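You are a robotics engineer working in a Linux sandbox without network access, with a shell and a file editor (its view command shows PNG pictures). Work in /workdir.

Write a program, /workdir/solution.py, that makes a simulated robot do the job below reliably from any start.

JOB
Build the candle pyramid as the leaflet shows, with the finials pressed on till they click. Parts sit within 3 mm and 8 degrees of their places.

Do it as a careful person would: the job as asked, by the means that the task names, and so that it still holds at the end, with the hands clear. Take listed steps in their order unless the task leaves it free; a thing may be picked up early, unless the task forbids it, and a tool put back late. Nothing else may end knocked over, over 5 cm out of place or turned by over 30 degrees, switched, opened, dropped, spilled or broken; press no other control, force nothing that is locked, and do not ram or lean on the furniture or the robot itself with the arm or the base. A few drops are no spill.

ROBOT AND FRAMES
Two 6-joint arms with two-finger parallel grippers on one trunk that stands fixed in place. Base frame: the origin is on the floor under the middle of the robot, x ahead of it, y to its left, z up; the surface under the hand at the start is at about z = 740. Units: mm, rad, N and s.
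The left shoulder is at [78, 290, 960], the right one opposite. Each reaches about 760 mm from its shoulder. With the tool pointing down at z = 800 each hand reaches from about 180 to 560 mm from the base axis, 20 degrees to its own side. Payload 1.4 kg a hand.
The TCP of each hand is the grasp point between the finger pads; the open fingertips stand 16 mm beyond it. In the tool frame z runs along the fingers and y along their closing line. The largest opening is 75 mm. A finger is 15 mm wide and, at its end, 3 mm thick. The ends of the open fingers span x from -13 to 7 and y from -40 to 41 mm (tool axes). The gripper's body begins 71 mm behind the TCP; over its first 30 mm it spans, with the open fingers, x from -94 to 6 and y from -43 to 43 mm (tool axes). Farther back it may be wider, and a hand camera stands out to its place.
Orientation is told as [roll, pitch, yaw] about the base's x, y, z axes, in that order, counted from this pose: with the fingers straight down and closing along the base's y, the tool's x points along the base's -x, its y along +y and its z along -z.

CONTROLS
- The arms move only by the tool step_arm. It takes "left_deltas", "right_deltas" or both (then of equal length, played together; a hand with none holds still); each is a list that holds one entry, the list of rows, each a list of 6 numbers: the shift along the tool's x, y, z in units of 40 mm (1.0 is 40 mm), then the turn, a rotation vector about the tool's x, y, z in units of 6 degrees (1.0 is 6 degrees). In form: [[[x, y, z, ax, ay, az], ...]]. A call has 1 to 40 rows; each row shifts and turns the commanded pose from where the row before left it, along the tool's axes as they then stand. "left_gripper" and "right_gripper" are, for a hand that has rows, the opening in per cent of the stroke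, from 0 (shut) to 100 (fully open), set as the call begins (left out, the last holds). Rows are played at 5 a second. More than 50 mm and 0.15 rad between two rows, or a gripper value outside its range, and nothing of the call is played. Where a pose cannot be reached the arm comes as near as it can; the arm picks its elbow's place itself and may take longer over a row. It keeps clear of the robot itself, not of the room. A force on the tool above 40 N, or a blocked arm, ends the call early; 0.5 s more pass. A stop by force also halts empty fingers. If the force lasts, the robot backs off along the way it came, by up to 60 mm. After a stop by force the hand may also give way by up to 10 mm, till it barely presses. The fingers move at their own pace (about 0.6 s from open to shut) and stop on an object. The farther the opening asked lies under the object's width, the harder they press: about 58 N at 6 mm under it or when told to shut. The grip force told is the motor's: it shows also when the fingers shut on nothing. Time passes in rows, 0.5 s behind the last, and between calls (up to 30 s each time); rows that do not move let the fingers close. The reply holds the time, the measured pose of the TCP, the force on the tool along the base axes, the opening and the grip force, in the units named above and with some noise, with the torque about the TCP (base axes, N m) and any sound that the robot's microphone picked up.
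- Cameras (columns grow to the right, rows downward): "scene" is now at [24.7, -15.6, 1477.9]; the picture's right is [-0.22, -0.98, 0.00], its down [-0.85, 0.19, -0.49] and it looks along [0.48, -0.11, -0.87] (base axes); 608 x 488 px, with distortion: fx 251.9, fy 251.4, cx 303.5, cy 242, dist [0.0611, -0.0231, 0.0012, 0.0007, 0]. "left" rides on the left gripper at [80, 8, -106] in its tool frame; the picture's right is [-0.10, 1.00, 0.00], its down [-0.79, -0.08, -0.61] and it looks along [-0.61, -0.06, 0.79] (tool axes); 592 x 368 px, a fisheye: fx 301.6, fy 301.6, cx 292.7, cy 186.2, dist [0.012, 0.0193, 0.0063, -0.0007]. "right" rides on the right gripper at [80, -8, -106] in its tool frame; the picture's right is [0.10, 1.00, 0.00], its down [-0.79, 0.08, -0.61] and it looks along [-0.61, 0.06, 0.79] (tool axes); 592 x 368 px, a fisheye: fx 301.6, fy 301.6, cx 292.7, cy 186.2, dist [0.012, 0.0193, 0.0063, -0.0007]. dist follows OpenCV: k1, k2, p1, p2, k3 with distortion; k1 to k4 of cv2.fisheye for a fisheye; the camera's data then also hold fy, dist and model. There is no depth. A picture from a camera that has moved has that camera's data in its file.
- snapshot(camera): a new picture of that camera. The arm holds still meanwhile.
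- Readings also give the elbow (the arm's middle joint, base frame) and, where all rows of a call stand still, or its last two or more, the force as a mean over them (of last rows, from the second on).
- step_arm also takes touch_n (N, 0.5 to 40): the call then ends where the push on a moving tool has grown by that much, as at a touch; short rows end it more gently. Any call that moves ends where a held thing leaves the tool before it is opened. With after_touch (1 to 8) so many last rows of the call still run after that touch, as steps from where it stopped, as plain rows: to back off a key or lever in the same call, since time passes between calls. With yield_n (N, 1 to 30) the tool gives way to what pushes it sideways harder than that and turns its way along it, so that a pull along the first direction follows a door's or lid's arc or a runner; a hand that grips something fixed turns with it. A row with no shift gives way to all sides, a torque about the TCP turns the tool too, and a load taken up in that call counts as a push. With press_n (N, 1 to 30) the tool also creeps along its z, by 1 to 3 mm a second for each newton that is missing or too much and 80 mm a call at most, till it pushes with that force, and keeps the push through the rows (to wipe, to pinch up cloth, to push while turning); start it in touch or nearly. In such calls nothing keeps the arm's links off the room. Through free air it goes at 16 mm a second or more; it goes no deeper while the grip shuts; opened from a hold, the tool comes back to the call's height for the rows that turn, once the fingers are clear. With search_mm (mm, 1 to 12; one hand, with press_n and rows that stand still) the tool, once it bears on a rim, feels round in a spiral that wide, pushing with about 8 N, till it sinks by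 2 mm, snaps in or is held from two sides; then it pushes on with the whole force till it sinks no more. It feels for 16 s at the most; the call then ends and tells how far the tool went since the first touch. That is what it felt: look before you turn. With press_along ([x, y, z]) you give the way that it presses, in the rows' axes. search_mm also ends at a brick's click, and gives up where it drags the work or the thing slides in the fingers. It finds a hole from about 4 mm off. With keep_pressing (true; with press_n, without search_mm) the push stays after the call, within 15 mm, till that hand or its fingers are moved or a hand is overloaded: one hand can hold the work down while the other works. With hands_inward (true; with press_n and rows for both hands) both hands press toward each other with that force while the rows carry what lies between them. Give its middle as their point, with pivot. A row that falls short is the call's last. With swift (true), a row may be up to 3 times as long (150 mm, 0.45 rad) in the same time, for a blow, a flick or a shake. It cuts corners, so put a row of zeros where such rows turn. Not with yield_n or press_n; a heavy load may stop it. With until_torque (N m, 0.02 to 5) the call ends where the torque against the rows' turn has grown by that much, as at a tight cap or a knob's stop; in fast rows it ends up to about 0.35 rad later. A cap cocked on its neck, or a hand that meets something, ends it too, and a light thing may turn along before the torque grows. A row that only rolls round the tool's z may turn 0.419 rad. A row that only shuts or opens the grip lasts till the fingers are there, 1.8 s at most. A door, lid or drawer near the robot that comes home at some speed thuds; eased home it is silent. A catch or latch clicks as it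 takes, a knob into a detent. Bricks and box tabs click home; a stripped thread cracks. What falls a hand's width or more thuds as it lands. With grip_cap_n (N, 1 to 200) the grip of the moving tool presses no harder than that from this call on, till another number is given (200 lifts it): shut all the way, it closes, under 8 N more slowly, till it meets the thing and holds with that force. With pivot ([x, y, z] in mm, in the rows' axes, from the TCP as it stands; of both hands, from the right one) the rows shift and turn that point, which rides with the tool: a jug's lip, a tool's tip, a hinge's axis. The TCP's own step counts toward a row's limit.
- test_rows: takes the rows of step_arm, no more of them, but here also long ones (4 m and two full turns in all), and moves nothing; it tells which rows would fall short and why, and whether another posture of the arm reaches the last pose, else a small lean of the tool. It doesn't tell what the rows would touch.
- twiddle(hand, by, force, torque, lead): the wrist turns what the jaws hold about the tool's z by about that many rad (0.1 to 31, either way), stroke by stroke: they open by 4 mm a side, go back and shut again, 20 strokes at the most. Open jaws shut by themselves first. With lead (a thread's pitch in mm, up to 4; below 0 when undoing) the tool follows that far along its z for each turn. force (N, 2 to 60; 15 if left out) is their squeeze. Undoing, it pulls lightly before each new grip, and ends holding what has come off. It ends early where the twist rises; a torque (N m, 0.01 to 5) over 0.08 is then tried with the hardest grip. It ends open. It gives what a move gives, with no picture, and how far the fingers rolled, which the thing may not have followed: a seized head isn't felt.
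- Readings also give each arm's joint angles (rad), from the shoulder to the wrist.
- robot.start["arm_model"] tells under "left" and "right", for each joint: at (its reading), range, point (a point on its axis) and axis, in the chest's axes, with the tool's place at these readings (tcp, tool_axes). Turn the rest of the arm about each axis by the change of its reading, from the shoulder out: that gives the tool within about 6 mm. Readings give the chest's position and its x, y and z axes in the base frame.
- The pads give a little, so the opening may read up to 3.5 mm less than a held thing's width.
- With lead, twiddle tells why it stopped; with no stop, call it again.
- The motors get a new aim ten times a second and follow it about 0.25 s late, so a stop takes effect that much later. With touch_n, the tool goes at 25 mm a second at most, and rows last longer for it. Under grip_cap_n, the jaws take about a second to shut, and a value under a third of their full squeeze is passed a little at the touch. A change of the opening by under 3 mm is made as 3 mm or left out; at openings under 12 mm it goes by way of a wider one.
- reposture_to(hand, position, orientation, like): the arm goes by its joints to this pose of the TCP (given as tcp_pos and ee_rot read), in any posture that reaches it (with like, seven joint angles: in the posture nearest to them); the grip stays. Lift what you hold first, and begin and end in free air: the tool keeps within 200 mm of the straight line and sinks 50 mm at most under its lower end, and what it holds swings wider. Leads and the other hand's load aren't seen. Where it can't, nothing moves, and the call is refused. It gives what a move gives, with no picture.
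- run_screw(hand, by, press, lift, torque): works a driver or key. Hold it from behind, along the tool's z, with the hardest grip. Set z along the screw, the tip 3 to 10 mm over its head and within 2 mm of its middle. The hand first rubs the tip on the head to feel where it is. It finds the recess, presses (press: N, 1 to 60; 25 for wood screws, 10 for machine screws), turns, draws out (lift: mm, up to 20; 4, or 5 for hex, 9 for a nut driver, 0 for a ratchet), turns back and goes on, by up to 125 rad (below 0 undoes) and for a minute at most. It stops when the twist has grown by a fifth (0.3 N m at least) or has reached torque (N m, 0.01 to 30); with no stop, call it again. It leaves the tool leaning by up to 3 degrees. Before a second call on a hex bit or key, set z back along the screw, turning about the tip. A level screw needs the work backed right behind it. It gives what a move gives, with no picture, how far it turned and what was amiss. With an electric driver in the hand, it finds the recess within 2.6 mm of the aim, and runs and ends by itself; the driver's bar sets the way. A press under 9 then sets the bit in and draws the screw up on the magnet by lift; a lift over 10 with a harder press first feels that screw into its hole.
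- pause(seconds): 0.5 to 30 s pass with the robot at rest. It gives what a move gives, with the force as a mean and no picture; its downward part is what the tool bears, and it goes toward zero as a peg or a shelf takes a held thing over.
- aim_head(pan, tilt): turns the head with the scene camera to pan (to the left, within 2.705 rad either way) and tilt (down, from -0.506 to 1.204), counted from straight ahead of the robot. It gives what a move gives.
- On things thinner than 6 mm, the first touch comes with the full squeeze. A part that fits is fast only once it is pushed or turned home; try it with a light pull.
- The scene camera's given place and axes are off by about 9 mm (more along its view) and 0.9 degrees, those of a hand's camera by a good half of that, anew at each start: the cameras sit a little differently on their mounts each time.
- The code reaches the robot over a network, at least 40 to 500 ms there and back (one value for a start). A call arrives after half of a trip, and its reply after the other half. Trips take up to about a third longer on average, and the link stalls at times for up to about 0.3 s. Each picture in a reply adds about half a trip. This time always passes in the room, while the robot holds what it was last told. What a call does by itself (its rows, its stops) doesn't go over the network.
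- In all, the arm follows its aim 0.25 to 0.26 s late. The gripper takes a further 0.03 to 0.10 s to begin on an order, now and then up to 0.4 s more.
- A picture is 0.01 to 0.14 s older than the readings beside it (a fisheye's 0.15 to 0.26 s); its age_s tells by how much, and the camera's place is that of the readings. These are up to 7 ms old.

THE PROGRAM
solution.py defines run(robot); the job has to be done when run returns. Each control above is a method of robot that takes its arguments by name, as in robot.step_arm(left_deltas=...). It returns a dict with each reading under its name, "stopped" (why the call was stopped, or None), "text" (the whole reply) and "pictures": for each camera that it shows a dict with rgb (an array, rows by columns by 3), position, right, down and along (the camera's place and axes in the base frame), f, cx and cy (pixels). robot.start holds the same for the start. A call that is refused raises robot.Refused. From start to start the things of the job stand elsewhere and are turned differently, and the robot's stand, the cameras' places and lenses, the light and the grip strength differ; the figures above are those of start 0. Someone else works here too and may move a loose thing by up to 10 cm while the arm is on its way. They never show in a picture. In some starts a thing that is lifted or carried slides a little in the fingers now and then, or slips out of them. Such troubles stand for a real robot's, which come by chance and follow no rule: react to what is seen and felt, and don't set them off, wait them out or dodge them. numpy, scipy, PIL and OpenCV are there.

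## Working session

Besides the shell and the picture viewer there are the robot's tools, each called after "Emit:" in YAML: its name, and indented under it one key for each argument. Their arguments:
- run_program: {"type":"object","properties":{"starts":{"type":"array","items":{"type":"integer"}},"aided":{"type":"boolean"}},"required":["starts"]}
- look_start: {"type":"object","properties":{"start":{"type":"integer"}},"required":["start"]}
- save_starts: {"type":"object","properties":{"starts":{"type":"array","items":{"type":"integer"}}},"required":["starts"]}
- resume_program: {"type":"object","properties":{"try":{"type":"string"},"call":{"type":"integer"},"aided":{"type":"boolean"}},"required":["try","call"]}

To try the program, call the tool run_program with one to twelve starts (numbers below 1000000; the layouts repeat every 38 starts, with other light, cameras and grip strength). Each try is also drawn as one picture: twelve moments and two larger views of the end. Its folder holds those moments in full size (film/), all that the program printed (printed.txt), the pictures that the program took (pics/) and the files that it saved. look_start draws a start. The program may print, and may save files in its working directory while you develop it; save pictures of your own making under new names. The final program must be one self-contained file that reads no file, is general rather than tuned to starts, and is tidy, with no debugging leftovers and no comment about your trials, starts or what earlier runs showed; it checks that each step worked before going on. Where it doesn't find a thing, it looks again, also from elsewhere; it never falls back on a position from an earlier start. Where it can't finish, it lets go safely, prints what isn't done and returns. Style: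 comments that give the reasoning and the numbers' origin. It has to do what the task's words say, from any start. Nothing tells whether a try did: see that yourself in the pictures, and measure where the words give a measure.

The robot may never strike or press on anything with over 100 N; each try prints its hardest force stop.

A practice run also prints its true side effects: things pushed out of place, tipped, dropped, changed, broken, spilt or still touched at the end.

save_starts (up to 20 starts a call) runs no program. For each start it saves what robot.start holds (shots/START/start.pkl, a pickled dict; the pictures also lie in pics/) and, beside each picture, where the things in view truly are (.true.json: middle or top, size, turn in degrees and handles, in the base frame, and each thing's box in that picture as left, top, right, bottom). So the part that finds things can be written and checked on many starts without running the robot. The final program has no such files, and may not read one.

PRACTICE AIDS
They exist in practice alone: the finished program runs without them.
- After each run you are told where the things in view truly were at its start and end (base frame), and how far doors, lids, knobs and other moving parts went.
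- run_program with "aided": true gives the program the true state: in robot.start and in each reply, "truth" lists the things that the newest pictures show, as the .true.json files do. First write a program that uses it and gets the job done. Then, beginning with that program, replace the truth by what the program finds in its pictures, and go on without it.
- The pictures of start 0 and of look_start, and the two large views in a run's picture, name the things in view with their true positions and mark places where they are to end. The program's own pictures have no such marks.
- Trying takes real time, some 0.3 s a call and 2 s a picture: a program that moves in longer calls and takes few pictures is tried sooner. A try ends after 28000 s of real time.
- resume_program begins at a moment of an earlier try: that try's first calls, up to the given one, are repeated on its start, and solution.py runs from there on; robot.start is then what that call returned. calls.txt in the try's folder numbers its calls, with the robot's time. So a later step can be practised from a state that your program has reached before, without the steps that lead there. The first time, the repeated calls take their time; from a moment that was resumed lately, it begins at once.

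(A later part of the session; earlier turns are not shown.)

View /workdir/tmp/m0.png

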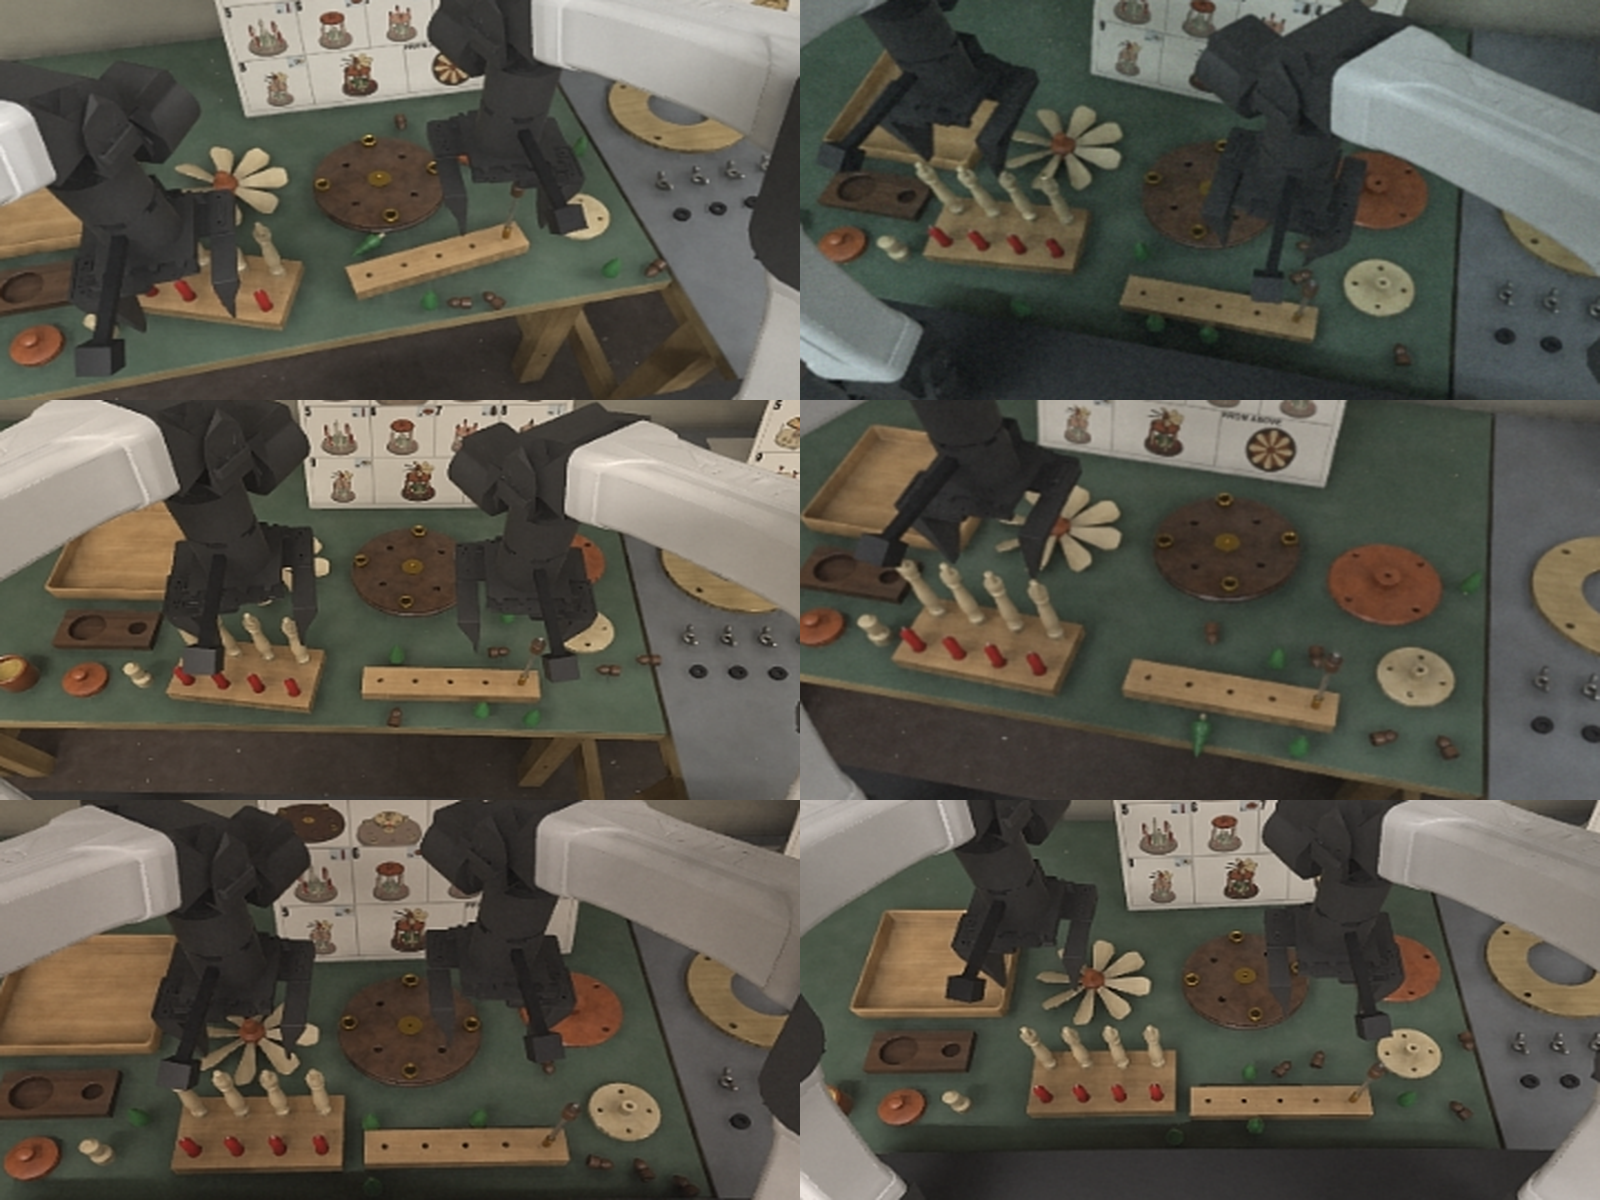

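```bash
cd /workdir; cat > solution.py <<'E'
import numpy as np, pickle
from scipy.spatial.transform import Rotation as Rot
R0=np.diag([-1.,1,-1])
def pose(r,h):
    return np.array(r[h+'_tcp_pos']), Rot.from_euler('xyz',r[h+'_ee_rot']).as_matrix()@R0
def rows(p,R,p2,R2,mm=30,deg=6):
    rv=Rot.from_matrix(R.T@R2).as_rotvec()
    n=int(max(1,np.ceil(np.linalg.norm(p2-p)/mm),np.ceil(np.degrees(np.linalg.norm(rv))/deg)))
    out=[]
    for i in range(n):
        Ri=R@Rot.from_rotvec(rv*i/n).as_matrix()
        out.append([*(Ri.T@(p2-p)/n/40),*(np.degrees(rv)/n/6)])
    return [[float(x) for x in o] for o in out]
def run(robot):
    log=[]
    r=robot.start
    print(r.get('truth'))
    cmd={h:pose(r,h) for h in('left','right')}
    def go(h,p,e,**k):
        p=np.array(p,float);R=Rot.from_euler('xyz',e,degrees=True).as_matrix()@R0
        r=robot.step_arm(**{h+'_deltas':[rows(*cmd[h],p,R)]},**k)
        cmd[h]=(p,R)
        print('go',h,p,e,'->',r[h+'_tcp_pos'],np.degrees(r[h+'_ee_rot']).round(2),r[h+'_wrist_force'],r['stopped'],r['time_s'],list(r['pictures']))
        return r
    def snap(c):
        r=robot.snapshot(camera=c); log.append(r); return r
    r=go('right',[350,-250,1000],[0,0,0]); print(r['text']); print(r.keys())
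    for i in range(3): go('right',[350,-250,1000],[0,0,0])
    for i in range(6): go('right',[351+i,-250,1000],[0,0,0])
    for i in range(6): go('right',[355-i,-250,1000],[0,0,0])
    for i in range(6): go('right',[350,-249+i,1000],[0,0,0])
    for i in range(8): go('right',[350,-245-i,1000],[0,0,0])
    for i in range(8): go('right',[350,-250,1000-i],[0,0,0])
    go('left',[250,450,1050],[0,0,0])
    r=snap('scene');print(r['text']);print(r.keys())
    go('right',[550,-60,1000],[0,-20,0]); snap('right')
    go('right',[650,-60,1000],[0,-40,0]); snap('right')
    go('right',[700,-60,1000],[0,-50,0]); snap('right')
    pickle.dump(log,open('log.pkl','wb'))
E
```

```text
(no output)
```

Emit:
run_program:
  starts: [1]
  aided: true

```text
start 1: the program ran to its end; ended at 48 s after 46 calls; force stops 0; side effects: none; picture: runs/004_start1/film.png
truly, at the start (base frame, mm): pyramid base middle [552.0, -26.0, 755.0], turned -90.0 degrees; maple turntable middle [474.0, -269.0, 753.0], turned 90.0 degrees; cherry crown middle [618.0, -219.0, 752.0], turned 85.0 degrees; fan shaft middle [377.0, -217.0, 825.0], turned -85.0 degrees; vane wheel middle [602.0, 182.0, 763.0], turned -94.0 degrees; maple pillar middle [394.0, 243.0, 822.0], turned -91.0 degrees; turned tree middle [683.0, -15.0, 767.0], turned 53.0 degrees; red candle middle [340.0, 245.0, 780.0], turned -91.0 degrees; maple pillar middle [393.0, 195.0, 822.0], turned -91.0 degrees; turned tree middle [350.0, -307.0, 767.0], turned -83.0 degrees; red candle middle [339.0, 197.0, 780.0], turned -91.0 degrees; maple pillar middle [392.0, 147.0, 822.0], turned -91.0 degrees; turned tree middle [318.0, -177.0, 767.0], turned 82.0 degrees; red candle middle [338.0, 149.0, 780.0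], turned -91.0 degrees; maple pillar middle [391.0, 99.0, 822.0], turned -91.0 degrees; turned tree middle [584.0, -345.0, 767.0], turned -38.0 degrees
truly, at the end (base frame, mm): pyramid base middle [552.0, -26.0, 755.0], turned -90.0 degrees; maple turntable middle [474.0, -269.0, 753.0], turned 90.0 degrees; cherry crown middle [618.0, -219.0, 752.0], turned 85.0 degrees; fan shaft middle [377.0, -217.0, 825.0], turned -85.0 degrees; vane wheel middle [602.0, 182.0, 763.0], turned -94.0 degrees; maple pillar middle [394.0, 243.0, 822.0], turned -91.0 degrees; turned tree middle [683.0, -15.0, 767.0], turned 53.0 degrees; red candle middle [340.0, 245.0, 780.0], turned -91.0 degrees; maple pillar middle [393.0, 195.0, 822.0], turned -91.0 degrees; turned tree middle [350.0, -307.0, 767.0], turned -83.0 degrees; red candle middle [339.0, 197.0, 780.0], turned -91.0 degrees; maple pillar middle [392.0, 147.0, 822.0], turned -91.0 degrees; turned tree middle [318.0, -177.0, 767.0], turned 82.0 degrees; red candle middle [338.0, 149.0, 780.0], turned -91.0 degrees; maple pillar middle [391.0, 99.0, 822.0], turned -91.0 degrees; turned tree middle [584.0, -345.0, 767.0], turned -38.0 degrees
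ht [ 350. -244. 1000.] [0, 0, 0] -> [348.3, -248.5, 1001.9] [-0.23  0.17  0.46] [-0.3, -1.4, 0.6] None 22.9 []
go right [ 350. -245. 1000.] [0, 0, 0] -> [348.3, -248.6, 1001.9] [-0.23  0.17  0.46] [-0.4, -1.3, 1.0] None 23.9 []
go right [ 350. -246. 1000.] [0, 0, 0] -> [348.3, -248.7, 1001.9] [-0.23  0.17  0.46] [0.2, -0.9, 2.2] None 24.9 []
go right [ 350. -247. 1000.] [0, 0, 0] -> [348.3, -248.9, 1001.9] [-0.23  0.17  0.46] [0.7, -0.1, 1.8] None 25.8 []
go right [ 350. -248. 1000.] [0, 0, 0] -> [348.4, -249.7, 1001.8] [-0.23  0.17  0.4 ] [1.1, -0.5, 1.4] None 26.8 []
go right [ 350. -249. 1000.] [0, 0, 0] -> [348.5, -250.0, 1001.8] [-0.23  0.17  0.29] [1.0, 0.0, 1.4] None 27.8 []
go right [ 350. -250. 1000.] [0, 0, 0] -> [348.7, -250.4, 1001.9] [-0.23  0.11  0.29] [2.5, 1.5, 2.6] None 28.7 []
go right [ 350. -251. 1000.] [0, 0, 0] -> [348.7, -250.5, 1001.9] [-0.23  0.11  0.29] [4.3, 0.9, 3.5] None 29.7 []
go right [ 350. -252. 1000.] [0, 0, 0] -> [348.7, -250.6, 1001.9] [-0.23  0.11  0.29] [3.5, 1.7, 2.9] None 30.7 []
go right [ 350. -250. 1000.] [0, 0, 0] -> [348.6, -250.3, 1001.9] [-0.23  0.11  0.29] [3.3, 0.3, 2.9] None 31.6 []
go right [ 350. -250.  999.] [0, 0, 0] -> [348.6, -250.2, 1001.9] [-0.23  0.11  0.29] [3.9, -0.4, 3.7] None 32.6 []
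go right [ 350. -250.  998.] [0, 0, 0] -> [349.2, -250.3, 1001.4] [-0.17  0.    0.29] [4.8, 0.4, 4.5] None 33.6 []
go right [ 350. -250.  997.] [0, 0, 0] -> [349.5, -250.2, 1000.4] [-0.17 -0.11  0.29] [4.9, 1.2, 3.9] None 34.6 []
go right [ 350. -250.  996.] [0, 0, 0] -> [349.2, -250.3, 998.8] [-0.17  0.    0.29] [4.1, 1.2, 3.5] None 35.5 []
go right [ 350. -250.  995.] [0, 0, 0] -> [349.1, -250.2, 998.1] [-0.17  0.11  0.29] [4.7, 0.6, 4.1] None 36.5 []
go right [ 350. -250.  994.] [0, 0, 0] -> [349.7, -250.2, 998.0] [-0.17  0.    0.29] [5.0, 1.0, 3.8] None 37.5 []
go right [ 350. -250.  993.] [0, 0, 0] -> [349.5, -250.4, 996.8] [-0.17  0.    0.29] [4.5, 0.4, 4.4] None 38.5 []
go left [ 250.  450. 1050.] [0, 0, 0] -> [259.2, 302.6, 1031.8] [-0.29 -0.97  0.63] [6.8, -1.1, 4.8] None 40.8 []
taken
dict_keys(['stopped', 'text', 'taken', 'truth', 'pictures'])
go right [ 550.  -60. 1000.] [0, -20, 0] -> [484.4, -121.4, 1002.8] [  1.6  -14.5    0.52] [-8.8, -4.8, -3.8] None 43.6 []
go right [ 650.  -60. 1000.] [0, -40, 0] -> [570.8, -117.3, 995.9] [  1.83 -32.37  -0.8 ] [-7.7, -2.3, -1.7] None 45.5 []
go right [ 700.  -60. 1000.] [0, -50, 0] -> [621.9, -117.6, 993.0] [  2.18 -43.03  -1.09] [-3.3, -0.3, 2.3] None 47.1 []
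```

```bash
cd /workdir; ls -R runs/004_start1; cut -c1-300 runs/004_start1/printed.txt | head -60; tail -8 runs/004_start1/calls.txt | cut -c1-400
```

```text
runs/004_start1:
calls.txt
film
film.png
log.pkl
pics
printed.txt
solution.py

runs/004_start1/film:
00_0s.png
01_5s.png
02_11s.png
03_17s.png
04_23s.png
05_29s.png
06_29s.png
07_35s.png
08_41s.png
09_41s.png
10_47s.png
11_48s.png

runs/004_start1/pics:
000_left.json
000_left.png
000_right.json
000_right.png
000_scene.json
000_scene.png
047_scene.json
047_scene.png
049_right.json
049_right.png
051_right.json
051_right.png
054_right.json
054_right.png
[{'name': 'pyramid base', 'centre': [552.0, -26.0, 755.0], 'size': [190.0, 190.0, 31.0], 'yaw': -90.0, 'tilt': 0, 'foot_top_z': [740.0, 771.0]}, {'name': 'maple turntable', 'centre': [474.0, -269.0, 753.0], 'size': [86.0, 86.0, 27.0], 'yaw': 90.0, 'tilt': 0, 'foot_top_z': [740.0, 767.0]}, {'name': '
go right [ 350. -250. 1000.] [0, 0, 0] -> [341.2, -255.3, 1000.9] [-0.29  0.8   1.6 ] [-8.6, -0.9, -4.9] None 2.5 []
time_s: 2.5
left_tcp_pos: [252.2, 100.7, 1014.2]
left_ee_rot: [-0.021, 0.004, -0.012]
left_wrist_force: [-0.2, 0.6, 0.4]
left_ft_torque: [0.04, 0.02, 0.01]
left_opening: 75.0
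left_finger_force: 0.1
left_joint angles: [0.693, 0.14, 0.0, 1.541, 1.45, 1.552, 0.681]
left_elbow: [104.1, 264.1, 1221.0]
right_tcp_pos: [341.2, -255.3, 1000.9]
right_ee_rot: [-0.005, 0.014, 0.028]
right_wrist_force: [-8.6, -0.9, -4.9]
right_ft_torque: [-0.11, 0.11, 0.12]
right_opening: 75.0
right_finger_force: 0.1
right_joint angles: [0.141, 0.232, 0.0, 1.485, 1.44, 1.574, 0.115]
right_elbow: [140.2, -288.9, 1217.0]
right joints allow a turn about the tool's z of: [1.92, -2.269]
chest position: [-0.1, 0.1, 960.0]
chest axes: [[1.0, 0.0, 0.0], [0.0, 1.0, 0.0], [0.0, 0.0, 1.0]]
head pan, tilt: [-0.005, 0.979]
dict_keys(['stopped', 'text', 'time_s', 'left_tcp_pos', 'left_ee_rot', 'left_wrist_force', 'left_ft_torque', 'left_opening', 'left_finger_force', 'left_joint angles', 'left_elbow', 'right_tcp_pos', 'right_ee_rot', 'right_wrist_force', 'right_ft_torque', 'right_opening', 'right_finger_force', 'right_
go right [ 350. -250. 1000.] [0, 0, 0] -> [341.2, -254.4, 1001.0] [-0.29  0.8   0.8 ] [-9.6, -3.4, -4.0] None 3.4 []
go right [ 350. -250. 1000.] [0, 0, 0] -> [341.2, -254.4, 1001.0] [-0.29  0.8   0.8 ] [-8.8, -1.8, -5.4] None 4.4 []
go right [ 350. -250. 1000.] [0, 0, 0] -> [341.2, -254.4, 1001.0] [-0.29  0.8   0.8 ] [-8.8, -1.5, -5.5] None 5.4 []
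go right [ 351. -250. 1000.] [0, 0, 0] -> [342.9, -254.5, 1001.5] [-0.29  0.63  0.8 ] [-9.1, -2.9, -4.2] None 6.3 []
go right [ 352. -250. 1000.] [0, 0, 0] -> [344.0, -254.3, 1001.4] [-0.29  0.52  0.8 ] [-9.1, -2.8, -4.7] None 7.3 []
go right [ 353. -250. 1000.] [0, 0, 0] -> [344.8, -254.1, 1000.7] [-0.29  0.69  0.8 ] [-9.8, -1.8, -5.4] None 8.3 []
go right [ 354. -250. 1000.] [0, 0, 0] -> [345.7, -254.1, 1001.0] [-0.29  0.52  0.8 ] [-9.7, -2.3, -4.9] None 9.3 []
go right [ 355. -250. 1000.] [0, 0, 0] -> [347.6, -253.8, 1001.3] [-0.29  0.4   0.8 ] [-10.0, -3.3, -4.2] None 10.2 []
go right [ 356. -250. 1000.] [0, 0, 0] -> [349.0, -253.5, 1001.5] [-0.17  0.17  0.8 ] [-9.8, -2.1, -6.1] None 11.2 []
go right [ 355. -250. 1000.] [0, 0, 0] -> [349.1, -253.4, 1001.5] [-0.23  0.23  0.69] [-7.9, -2.0, -3.6] None 12.2 []
go right [ 354. -250. 1000.] [0, 0, 0] -> [349.1, -253.4, 1001.6] [-0.23  0.23  0.69] [-5.7, -1.0, -3.1] None 13.1 []
go right [ 353. -250. 1000.] [0, 0, 0] -> [349.0, -253.3, 1001.6] [-0.23  0.23  0.69] [-4.1, -1.3, -1.6] None 14.1 []
go right [ 352. -250. 1000.] [0, 0, 0] -> [349.0, -253.3, 1001.6] [-0.23  0.23  0.57] [-2.0, -1.6, -0.9] None 15.1 []
go right [ 351. -250. 1000.] [0, 0, 0] -> [349.0, -253.2, 1001.7] [-0.23  0.23  0.57] [-0.1, -1.2, 0.6] None 16.1 []
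go right [ 350. -250. 1000.] [0, 0, 0] -> [349.0, -253.2, 1001.7] [-0.23  0.23  0.57] [1.5, -1.2, 1.7] None 17.0 []
go right [ 350. -249. 1000.] [0, 0, 0] -> [349.0, -253.2, 1001.7] [-0.23  0.11  0.57] [2.9, -1.4, 2.7] None 18.0 []
go right [ 350. -248. 1000.] [0, 0, 0] -> [348.9, -252.3, 1001.9] [-0.23  0.17  0.46] [1.8, -1.4, 1.7] None 18.9 []
go right [ 350. -247. 1000.] [0, 0, 0] -> [348.8, -251.3, 1001.7] [-0.23  0.11  0.46] [1.9, -1.3, 2.1] None 19.9 []
go right [ 350. -246. 1000.] [0, 0, 0] -> [348.4, -250.5, 1001.8] [-0.23  0.11  0.46] [1.2, -2.1, 1.4] None 20.9 []
go right [ 350. -245. 1000.] [0, 0, 0] -> [348.3, -248.9, 1001.9] [-0.23  0.11  0.57] [1.2, -1.2, 1.4] None 22.0 []
go right [ 350. -244. 1000.] [0, 0, 0] -> [348.3, -248.5, 1001.9] [-0.23  0.17  0.46] [-0.3, -1.4, 0.6] None 22.9 []
go right [ 350. -245. 1000.] [0, 0, 0] -> [348.3, -248.6, 1001.9] [-0.23  0.17  0.46] [-0.4, -1.3, 1.0] None 23.9 []
go right [ 350. -246. 1000.] [0, 0, 0] -> [348.3, -248.7, 1001.9] [-0.23  0.17  0.46] [0.2, -0.9, 2.2] None 24.9 []
go right [ 350. -247. 1000.] [0, 0, 0] -> [348.3, -248.9, 1001.9] [-0.23  0.17  0.46] [0.7, -0.1, 1.8] None 25.8 []
go right [ 350. -248. 1000.] [0, 0, 0] -> [348.4, -249.7, 1001.8] [-0.23  0.17  0.4 ] [1.1, -0.5, 1.4] None 26.8 []
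go right [ 350. -249. 1000.] [0, 0, 0] -> [348.5, -250.0, 1001.8] [-0.23  0.17  0.29] [1.0, 0.0, 1.4] None 27.8 []
go right [ 350. -250. 1000.] [0, 0, 0] -> [348.7, -250.4, 1001.9] [-0.23  0.11  0.29] [2.5, 1.5, 2.6] None 28.7 []
go right [ 350. -251. 1000.] [0, 0, 0] -> [348.7, -250.5, 1001.9] [-0.23  0.11  0.29] [4.3, 0.9, 3.5] None 29.7 []
go right [ 350. -252. 1000.] [0, 0, 0] -> [348.7, -250.6, 1001.9] [-0.23  0.11  0.29] [3.5, 1.7, 2.9] None 30.7 []
go right [ 350. -250. 1000.] [0, 0, 0] -> [348.6, -250.3, 1001.9] [-0.23  0.11  0.29] [3.3, 0.3, 2.9] None 31.6 []
go right [ 350. -250.  999.] [0, 0, 0] -> [348.6, -250.2, 1001.9] [-0.23  0.11  0.29] [3.9, -0.4, 3.7] None 32.6 []
go right [ 350. -250.  998.] [0, 0, 0] -> [349.2, -250.3, 1001.4] [-0.17  0.    0.29] [4.8, 0.4, 4.5] None 33.6 []
go right [ 350. -250.  997.] [0, 0, 0] -> [349.5, -250.2, 1000.4] [-0.17 -0.11  0.29] [4.9, 1.2, 3.9] None 34.6 []
go right [ 350. -250.  996.] [0, 0, 0] -> [349.2, -250.3, 998.8] [-0.17  0.    0.29] [4.1, 1.2, 3.5] None 35.5 []
go right [ 350. -250.  995.] [0, 0, 0] -> [349.1, -250.2, 998.1] [-0.17  0.11  0.29] [4.7, 0.6, 4.1] None 36.5 []
go right [ 350. -250.  994.] [0, 0, 0] -> [349.7, -250.2, 998.0] [-0.17  0.    0.29] [5.0, 1.0, 3.8] None 37.5 []
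39 40.8 s step_arm
40 41.1 s snapshot
41 43.6 s step_arm
42 43.8 s snapshot
43 45.5 s step_arm
44 45.8 s snapshot
45 47.1 s step_arm
46 47.4 s snapshot
```

View /workdir/runs/004_start1/film.png

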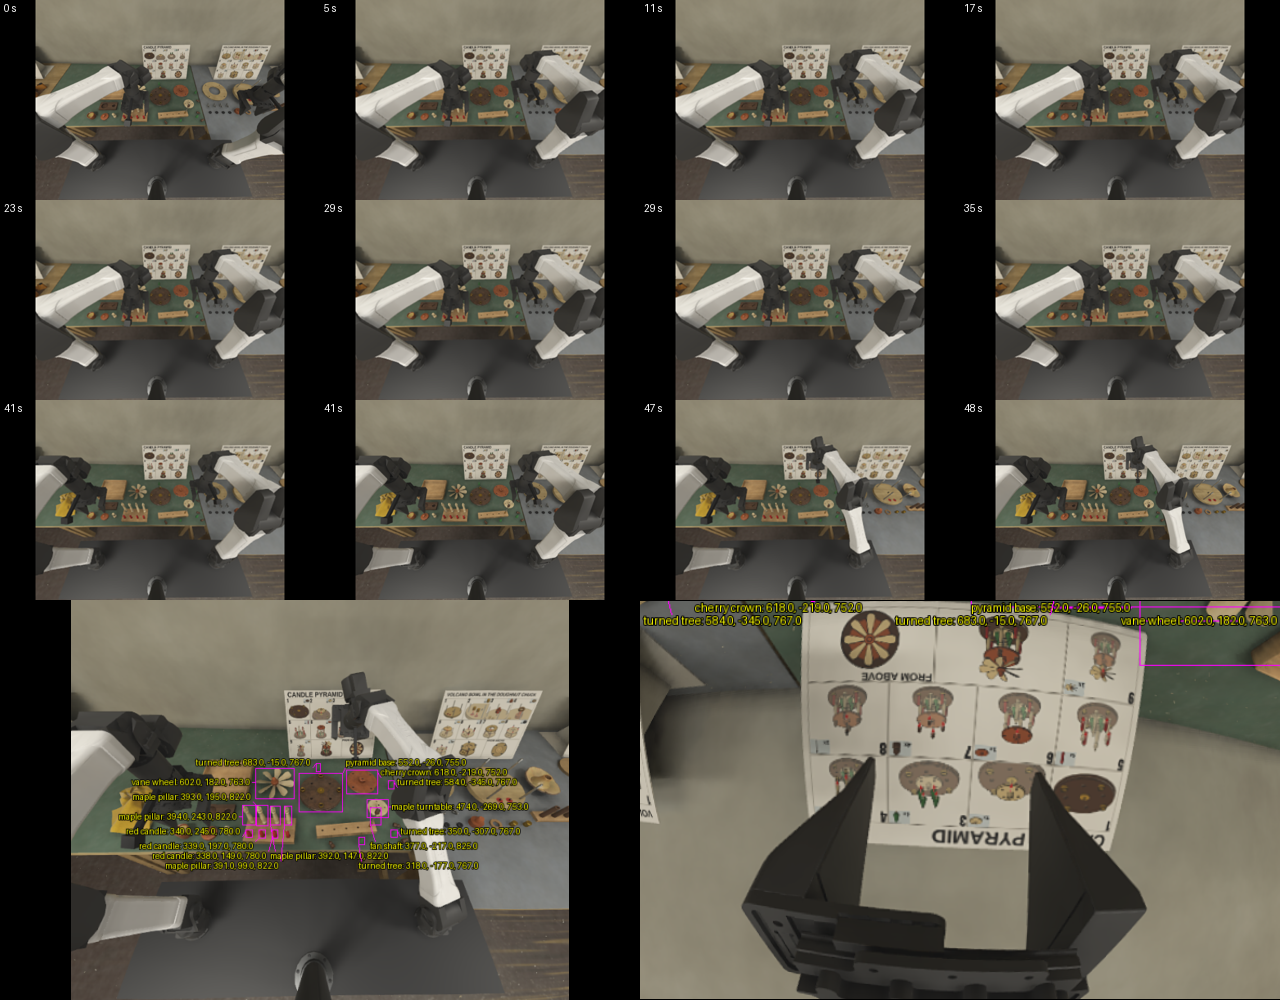

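```bash
cd /workdir; cat > xlib.py <<'E'
import numpy as np, pickle, time
from scipy.spatial.transform import Rotation as Rot
np.set_printoptions(precision=2,suppress=True,linewidth=160)
R0=np.diag([-1.,1,-1])
def pose(r,h):
    return np.array(r[h+'_tcp_pos']), Rot.from_euler('xyz',r[h+'_ee_rot']).as_matrix()@R0
def rows(p,R,p2,R2,mm=30,deg=6):
    rv=Rot.from_matrix(R.T@R2).as_rotvec()
    n=int(max(1,np.ceil(np.linalg.norm(p2-p)/mm),np.ceil(np.degrees(np.linalg.norm(rv))/deg)))
    out=[]
    for i in range(n):
        Ri=R@Rot.from_rotvec(rv*i/n).as_matrix()
        out.append([*(Ri.T@(p2-p)/n/40),*(np.degrees(rv)/n/6)])
    return [[float(x) for x in o] for o in out]
KNOWN=('time_s','left_','right_','chest','head pan','right joints','left joints')
def extra(r): return ' / '.join(l for l in r['text'].split('\n') if not l.startswith(KNOWN))
class X:
    def __init__(s,robot):
        s.robot=robot; s.r=robot.start; s.log=[('start',{},robot.start)]
        s.cmd={h:pose(s.r,h) for h in('left','right')}
    def call(s,name,**k):
        r=getattr(s.robot,name)(**k); s.log.append((name,k,r,dict(s.cmd)))
        if 'time_s' in r: s.r=r
        return r
    def go(s,h,p,e=(0,0,0),mm=20,deg=5,grip=None,**k):
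        p=np.array(p,float);R=Rot.from_euler('xyz',e,degrees=True).as_matrix()@R0
        rw=rows(*s.cmd[h],p,R,mm,deg); s.cmd[h]=(p,R)
        if grip is not None: k[h+'_gripper']=grip
        for i in range(0,len(rw),40):
            r=s.call('step_arm',**{h+'_deltas':[rw[i:i+40]]},**k)
        s.show('go %s %s'%(p,e),h,r)
        return r
    def show(s,t,h,r):
        print(h,t,'->',r[h+'_tcp_pos'],np.degrees(r[h+'_ee_rot']).round(2),r[h+'_wrist_force'],r[h+'_opening'],r[h+'_finger_force'],r['stopped'],r['time_s'],extra(r))
    def snap(s,c):
        return s.call('snapshot',camera=c)
    def save(s): pickle.dump(s.log,open('log.pkl','wb'))
def run(robot):
    x=X(robot)
    try: main(x)
    finally: x.save()
E
cat > exp.py <<'E'
def main(x):
    import os; print(os.getcwd(), os.path.exists('/workdir/xlib.py'))
    go,snap=x.go,x.snap
    r=x.call('test_rows',left_deltas=[rows(*x.cmd['left'],np.array([250,450,1050.]),R0)]);print(r)
    go('left',[250,450,1050],[0,0,0],mm=15)
    r=snap('scene')
    go('right',[350,-250,1000],[0,0,0],mm=15)
    r=x.call('test_rows',right_deltas=[rows(*x.cmd['right'],np.array([650,0,1000.]),R0)]);print(r)
    go('right',[450,-160,1000],[0,-40,0],mm=15)
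    go('right',[600,-60,950],[0,-45,0],mm=15); snap('right')
    for y in(-130,-50,30):
      for z in (960,880,820):
        go('right',[720,y,z],[0,-45,0],mm=15); snap('right')
E
cat xlib.py exp.py > solution.py
```

```text
(no output)
```

Emit:
run_program:
  starts: [1]
  aided: true

```text
start 1: the program ran to its end; ended at 35 s after 26 calls; force stops 0; side effects: none; picture: runs/005_start1/film.png
truly, at the start (base frame, mm): pyramid base middle [552.0, -26.0, 755.0], turned -90.0 degrees; maple turntable middle [474.0, -269.0, 753.0], turned 90.0 degrees; cherry crown middle [618.0, -219.0, 752.0], turned 85.0 degrees; fan shaft middle [377.0, -217.0, 825.0], turned -85.0 degrees; vane wheel middle [602.0, 182.0, 763.0], turned -94.0 degrees; maple pillar middle [394.0, 243.0, 822.0], turned -91.0 degrees; turned tree middle [683.0, -15.0, 767.0], turned 53.0 degrees; red candle middle [340.0, 245.0, 780.0], turned -91.0 degrees; maple pillar middle [393.0, 195.0, 822.0], turned -91.0 degrees; turned tree middle [350.0, -307.0, 767.0], turned -83.0 degrees; red candle middle [339.0, 197.0, 780.0], turned -91.0 degrees; maple pillar middle [392.0, 147.0, 822.0], turned -91.0 degrees; turned tree middle [318.0, -177.0, 767.0], turned 82.0 degrees; red candle middle [338.0, 149.0, 780.0], turned -91.0 degrees; maple pillar middle [391.0, 99.0, 822.0], turned -91.0 degrees; turned tree middle [584.0, -345.0, 767.0], turned -38.0 degrees
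truly, at the end (base frame, mm): pyramid base middle [552.0, -26.0, 755.0], turned -90.0 degrees; maple turntable middle [474.0, -269.0, 753.0], turned 90.0 degrees; cherry crown middle [618.0, -219.0, 752.0], turned 85.0 degrees; fan shaft middle [377.0, -217.0, 825.0], turned -85.0 degrees; vane wheel middle [602.0, 182.0, 763.0], turned -94.0 degrees; maple pillar middle [394.0, 243.0, 822.0], turned -91.0 degrees; turned tree middle [683.0, -15.0, 767.0], turned 53.0 degrees; red candle middle [340.0, 245.0, 780.0], turned -91.0 degrees; maple pillar middle [393.0, 195.0, 822.0], turned -91.0 degrees; turned tree middle [350.0, -307.0, 767.0], turned -83.0 degrees; red candle middle [339.0, 197.0, 780.0], turned -91.0 degrees; maple pillar middle [392.0, 147.0, 822.0], turned -91.0 degrees; turned tree middle [318.0, -177.0, 767.0], turned 82.0 degrees; red candle middle [338.0, 149.0, 780.0], turned -91.0 degrees; maple pillar middle [391.0, 99.0, 822.0], turned -91.0 degrees; turned tree middle [584.0, -345.0, 767.0], turned -38.0 degrees
 0, 'foot_top_z': [744.0, 816.0]}, {'name': 'maple pillar', 'centre': [392.0, 147.0, 822.0], 'size': [18.0, 18.0, 139.0], 'yaw': -91.0, 'tilt': 0, 'foot_top_z': [753.0, 892.0]}, {'name': 'turned tree', 'centre': [318.0, -177.0, 767.0], 'size': [21.0, 21.0, 55.0], 'yaw': 82.0, 'tilt': 0, 'foot_top_z': [740.0, 795.0]}, {'name': 'red candle', 'centre': [338.0, 149.0, 780.0], 'size': [14.0, 14.0, 72.0], 'yaw': -91.0, 'tilt': 0, 'foot_top_z': [744.0, 816.0]}, {'name': 'maple pillar', 'centre': [391.0, 99.0, 822.0], 'size': [18.0, 18.0, 139.0], 'yaw': -91.0, 'tilt': 0, 'foot_top_z': [753.0, 892.0]}, {'name': 'turned tree', 'centre': [584.0, -345.0, 767.0], 'size': [21.0, 21.0, 55.0], 'yaw': -38.0, 'tilt': 0, 'foot_top_z': [740.0, 795.0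]}], 'pictures': {}}
right go [ 450. -160. 1000.] [0, -40, 0] -> [445.7, -160.1, 989.3] [ -0.8  -36.5    1.89] [9.9, 3.0, 3.9] 75.0 0.0 None 11.1 
right go [600. -60. 950.] [0, -45, 0] -> [600.3, -60.6, 956.9] [  1.32 -45.66   0.17] [-15.3, -9.1, -4.1] 75.0 0.0 None 14.5 
right go [ 720. -130.  960.] [0, -45, 0] -> [655.3, -89.4, 964.5] [  1.03 -46.81  -1.83] [-5.3, -1.3, 0.5] 75.0 0.1 None 16.7 right hand out of reach, approached as far as the arm can: row 5 (row 5: the arm is stretched; short by 8.0 mm and 0.0 rad)
right go [ 720. -130.  880.] [0, -45, 0] -> [645.1, -92.1, 851.6] [ -1.6  -42.28   0.29] [15.8, 8.1, -0.4] 75.0 0.1 None 19.0 
right go [ 720. -130.  820.] [0, -45, 0] -> [652.9, -88.1, 828.0] [  0.4  -45.72  -1.09] [4.0, 2.8, 3.4] 75.0 0.0 None 21.0 
right go [720. -50. 960.] [0, -45, 0] -> [656.9, -40.8, 913.6] [  2.29 -47.1   -0.29] [-7.7, -4.6, 0.5] 75.0 0.2 None 23.6 right hand out of reach, approached as far as the arm can: row 7 (row 7: the arm is stretched; short by 6.0 mm and 0.0 rad)
right go [720. -50. 880.] [0, -45, 0] -> [646.4, -46.1, 801.7] [ -0.97 -42.51   1.78] [15.4, 7.5, -0.7] 75.0 0.0 None 25.9 
right go [720. -50. 820.] [0, -45, 0] -> [656.2, -40.8, 779.7] [  1.2  -45.78   0.29] [1.3, 0.6, 3.0] 75.0 0.0 None 27.9 
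right go [720.  30. 960.] [0, -45, 0] -> [654.4, -7.6, 834.3] [  1.72 -46.29   0.  ] [-5.8, -4.5, 2.1] 75.0 0.1 None 30.2 right hand out of reach, approached as far as the arm can: row 6 (row 6: the arm is stretched; short by 16.0 mm and 0.0 rad)
right go [720.  30. 880.] [0, -45, 0] -> [652.7, -7.9, 761.6] [  0.57 -45.38   0.57] [-10.4, -7.1, 5.1] 75.0 0.1 None 32.6 
right go [720.  30. 820.] [0, -45, 0] -> [662.8, 2.3, 757.3] [  0.8  -48.99  -0.11] [-4.6, 0.6, 18.0] 74.8 0.0 None 34.5
```

```bash
cd /workdir; cut -c1-400 runs/005_start1/printed.txt | head -6; ls runs/005_start1/pics; python3 -c "
from PIL import Image
import glob
f=sorted(glob.glob('runs/005_start1/pics/*right.png'))[1:]
W=Image.new('RGB',(592*3,368*3))
for i,x in enumerate(f[:9]): W.paste(Image.open(x).rotate(180),(i%3*592,i//3*368))
W.save('tmp/a.png')
"
```

```text
/workdir/runs/005_start1 True
{'stopped': None, 'text': 'left hand would fall short: row 8, 10, 12 (row 8: joint 4 at its end (1 is at the shoulder); short by 30.0 mm and 0.0 rad; no clear posture reaches the last pose from here; it does with the tool turned by [0.262, 0.0, 0.0] rad about the base axes)', 'left hand would fall short': 'row 8, 10, 12 (row 8: joint 4 at its end (1 is at the shoulder); short by 30.0 mm and 0.0 ra
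left go [ 250.  450. 1050.] [0, 0, 0] -> [259.4, 295.3, 1031.6] [-0.46 -0.92  0.4 ] [7.3, -2.0, 4.4] 75.0 0.1 None 3.7 left hand out of reach, approached as far as the arm can: row 14 (row 14: joint 4 at its end (1 is at the shoulder); short by 8.0 mm and 0.0 rad)
right go [ 350. -250. 1000.] [0, 0, 0] -> [342.0, -255.0, 1000.3] [-0.29  1.09  1.09] [-8.9, -3.0, -4.4] 75.0 0.0 None 8.3 
{'stopped': None, 'text': 'right hand would fall short: row 3, 4, 5, 6, 7, 8, 9, 10, 11, 12, 13, 14 (row 3: joint 4 at its end (1 is at the shoulder); short by 10.0 mm and 0.0 rad; no clear posture reaches the last pose from here)', 'right hand would fall short': 'row 3, 4, 5, 6, 7, 8, 9, 10, 11, 12, 13, 14 (row 3: joint 4 at its end (1 is at the shoulder); short by 10.0 mm and 0.0 rad; no clear p
right go [ 450. -160. 1000.] [0, -40, 0] -> [445.7, -160.1, 989.3] [ -0.8  -36.5    1.89] [9.9, 3.0, 3.9] 75.0 0.0 None 11.1 
000_left.json
000_left.png
000_right.json
000_right.png
000_scene.json
000_scene.png
003_scene.json
003_scene.png
009_right.json
009_right.png
012_right.json
012_right.png
014_right.json
014_right.png
016_right.json
016_right.png
019_right.json
019_right.png
021_right.json
021_right.png
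023_right.json
023_right.png
026_right.json
026_right.png
028_right.json
028_right.png
030_right.json
030_right.png
```

View /workdir/tmp/a.png

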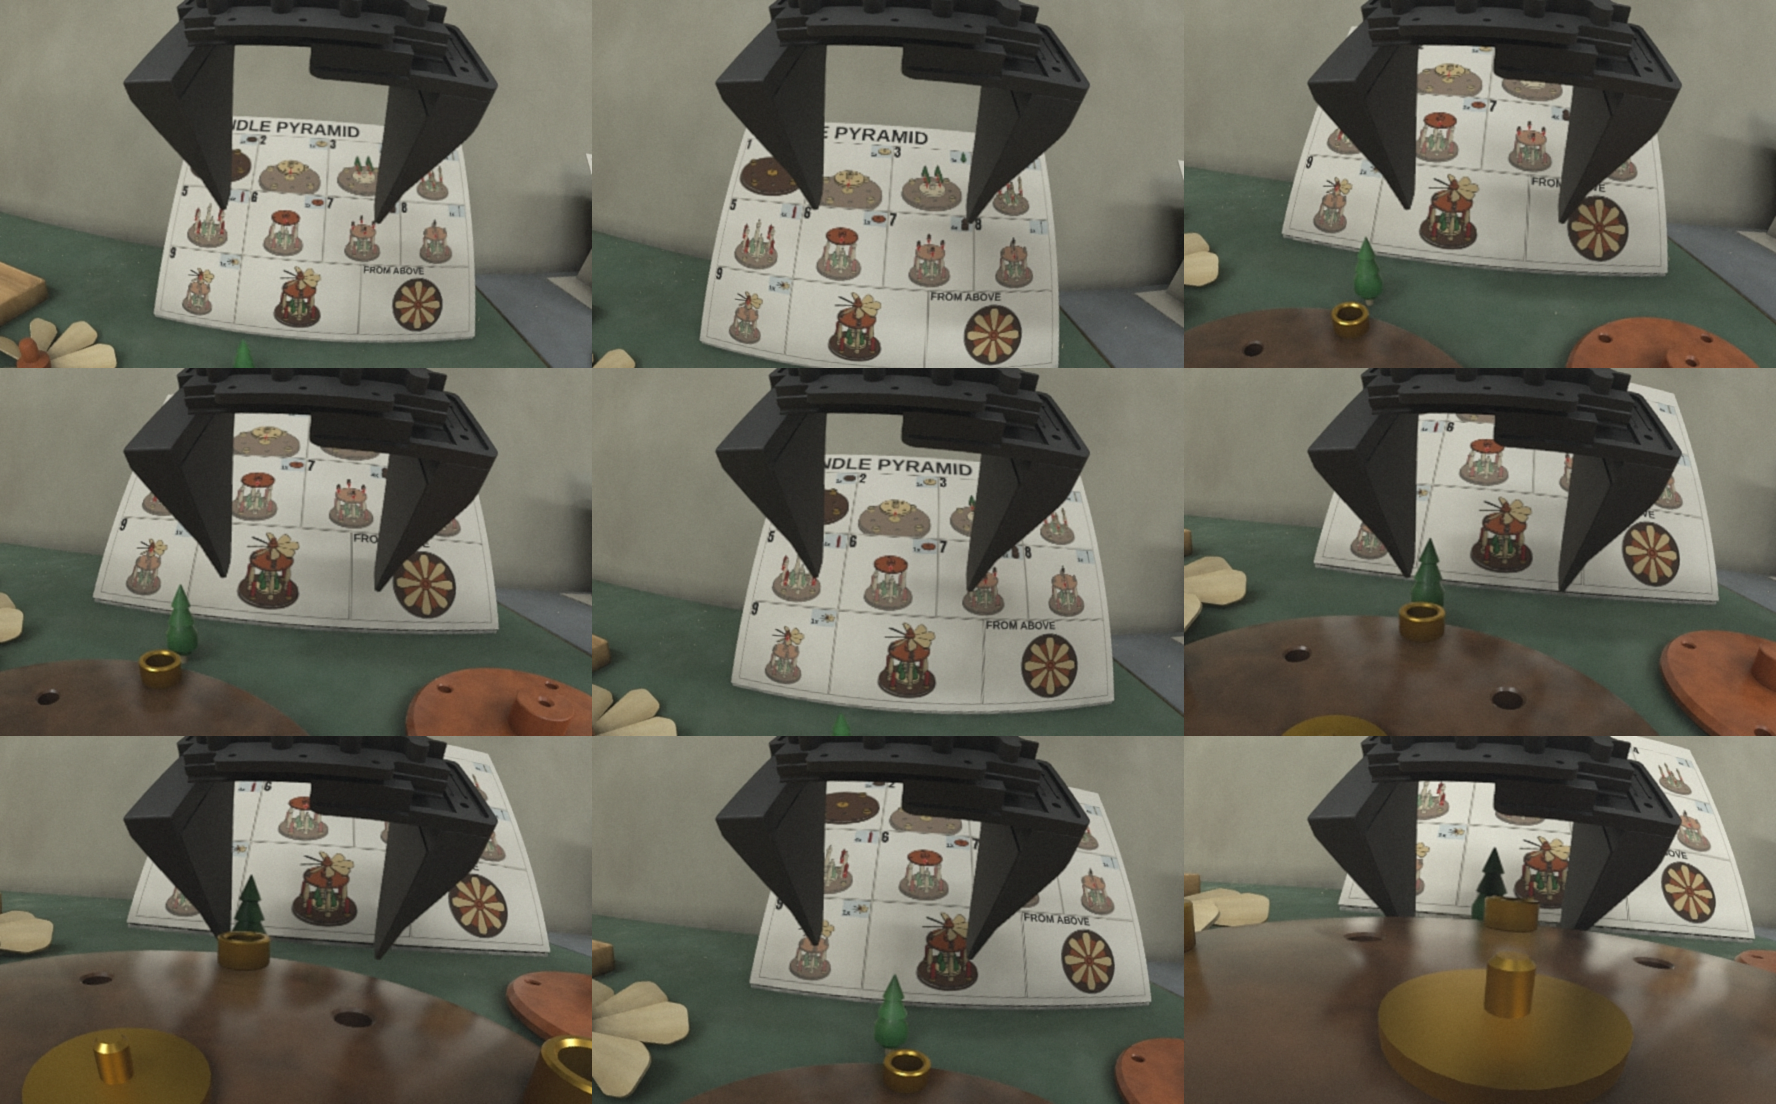

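```bash
cd /workdir; python3 -c "
from PIL import Image
im=Image.open('runs/005_start1/pics/019_right.png').rotate(180).crop((130,70,530,360)).resize((1600,1160),Image.LANCZOS); im.save('tmp/a.png')
"
cat > kin_test.py <<'E'
import pickle,numpy as np
from scipy.spatial.transform import Rotation as Rot
np.set_printoptions(precision=3,suppress=True,linewidth=160)
for s in (0,1):
  d=pickle.load(open(f'shots/{s}/start.pkl','rb'))
  for h in('left','right'):
    m=d['arm_model'][h]
    P=np.array(m['point']);A=np.array(m['axis']);q0=np.array(m['at'])
    R=np.eye(3);t=np.zeros(3)
    print(h)
    for i in (0,1,3,4,5,6):
        print(i,R@P[i]+t,R@A[i])
        Ri=Rot.from_rotvec(-A[i]*q0[i]).as_matrix()
        t=t+R@(P[i]-Ri@P[i]);R=R@Ri
    print(R@m['tcp']+t);print(R@np.array(m['tool_axes']).T)
E
python3 kin_test.py
```

```text
left
0 [ 60.  300.  -40.9] [ 0.  0. -1.]
1 [ 79.96  299.987   0.   ] [0. 1. 0.]
3 [ 79.997 299.92  264.009] [0. 1. 0.]
4 [ 19.938 299.943 509.012] [ 0.  1. -0.]
5 [-19.587 299.981 583.016] [-1. -0.  0.]
6 [ 19.952 264.672 583.013] [-0.  1.  0.]
[ 63.933 133.64  583.015]
[[ 1.  0.  0.]
 [ 0. -0. -1.]
 [-0.  1. -0.]]
right
0 [  60.  -300.   -40.9] [0. 0. 1.]
1 [  79.997 -300.004    0.   ] [0. 1. 0.]
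3 [  80.032 -299.998  263.995] [ 0.  1. -0.]
4 [  20.008 -300.015  508.995] [0. 1. 0.]
5 [ -19.442 -299.979  582.983] [ 1. -0.  0.]
6 [  20.037 -264.656  582.986] [ 0.  1. -0.]
[  64.009 -133.602  582.982]
[[ 1.  0.  0.]
 [-0.  0.  1.]
 [-0. -1. -0.]]
left
0 [ 60.  300.  -40.9] [ 0.  0. -1.]
1 [ 80.025 299.992   0.   ] [-0.  1.  0.]
3 [ 79.981 299.944 264.044] [-0.  1. -0.]
4 [ 20.031 299.933 509.053] [-0.  1.  0.]
5 [-19.467 299.968 582.969] [-1. -0. -0.]
6 [ 20.029 264.582 582.971] [0. 1. 0.]
[ 63.999 133.62  583.032]
[[ 1. -0. -0.]
 [ 0.  0. -1.]
 [ 0.  1. -0.]]
right
0 [  60.  -300.   -40.9] [0. 0. 1.]
1 [  79.973 -299.949    0.   ] [-0.  1.  0.]
3 [  80.012 -299.932  263.996] [-0.  1.  0.]
4 [  20.03  -300.033  509.006] [-0.  1.  0.]
5 [ -19.413 -300.018  582.958] [1. 0. 0.]
6 [  20.035 -264.654  582.902] [-0.  1.  0.]
[  64.054 -133.654  582.98 ]
[[ 1.  0. -0.]
 [ 0.  0.  1.]
 [ 0. -1.  0.]]
```

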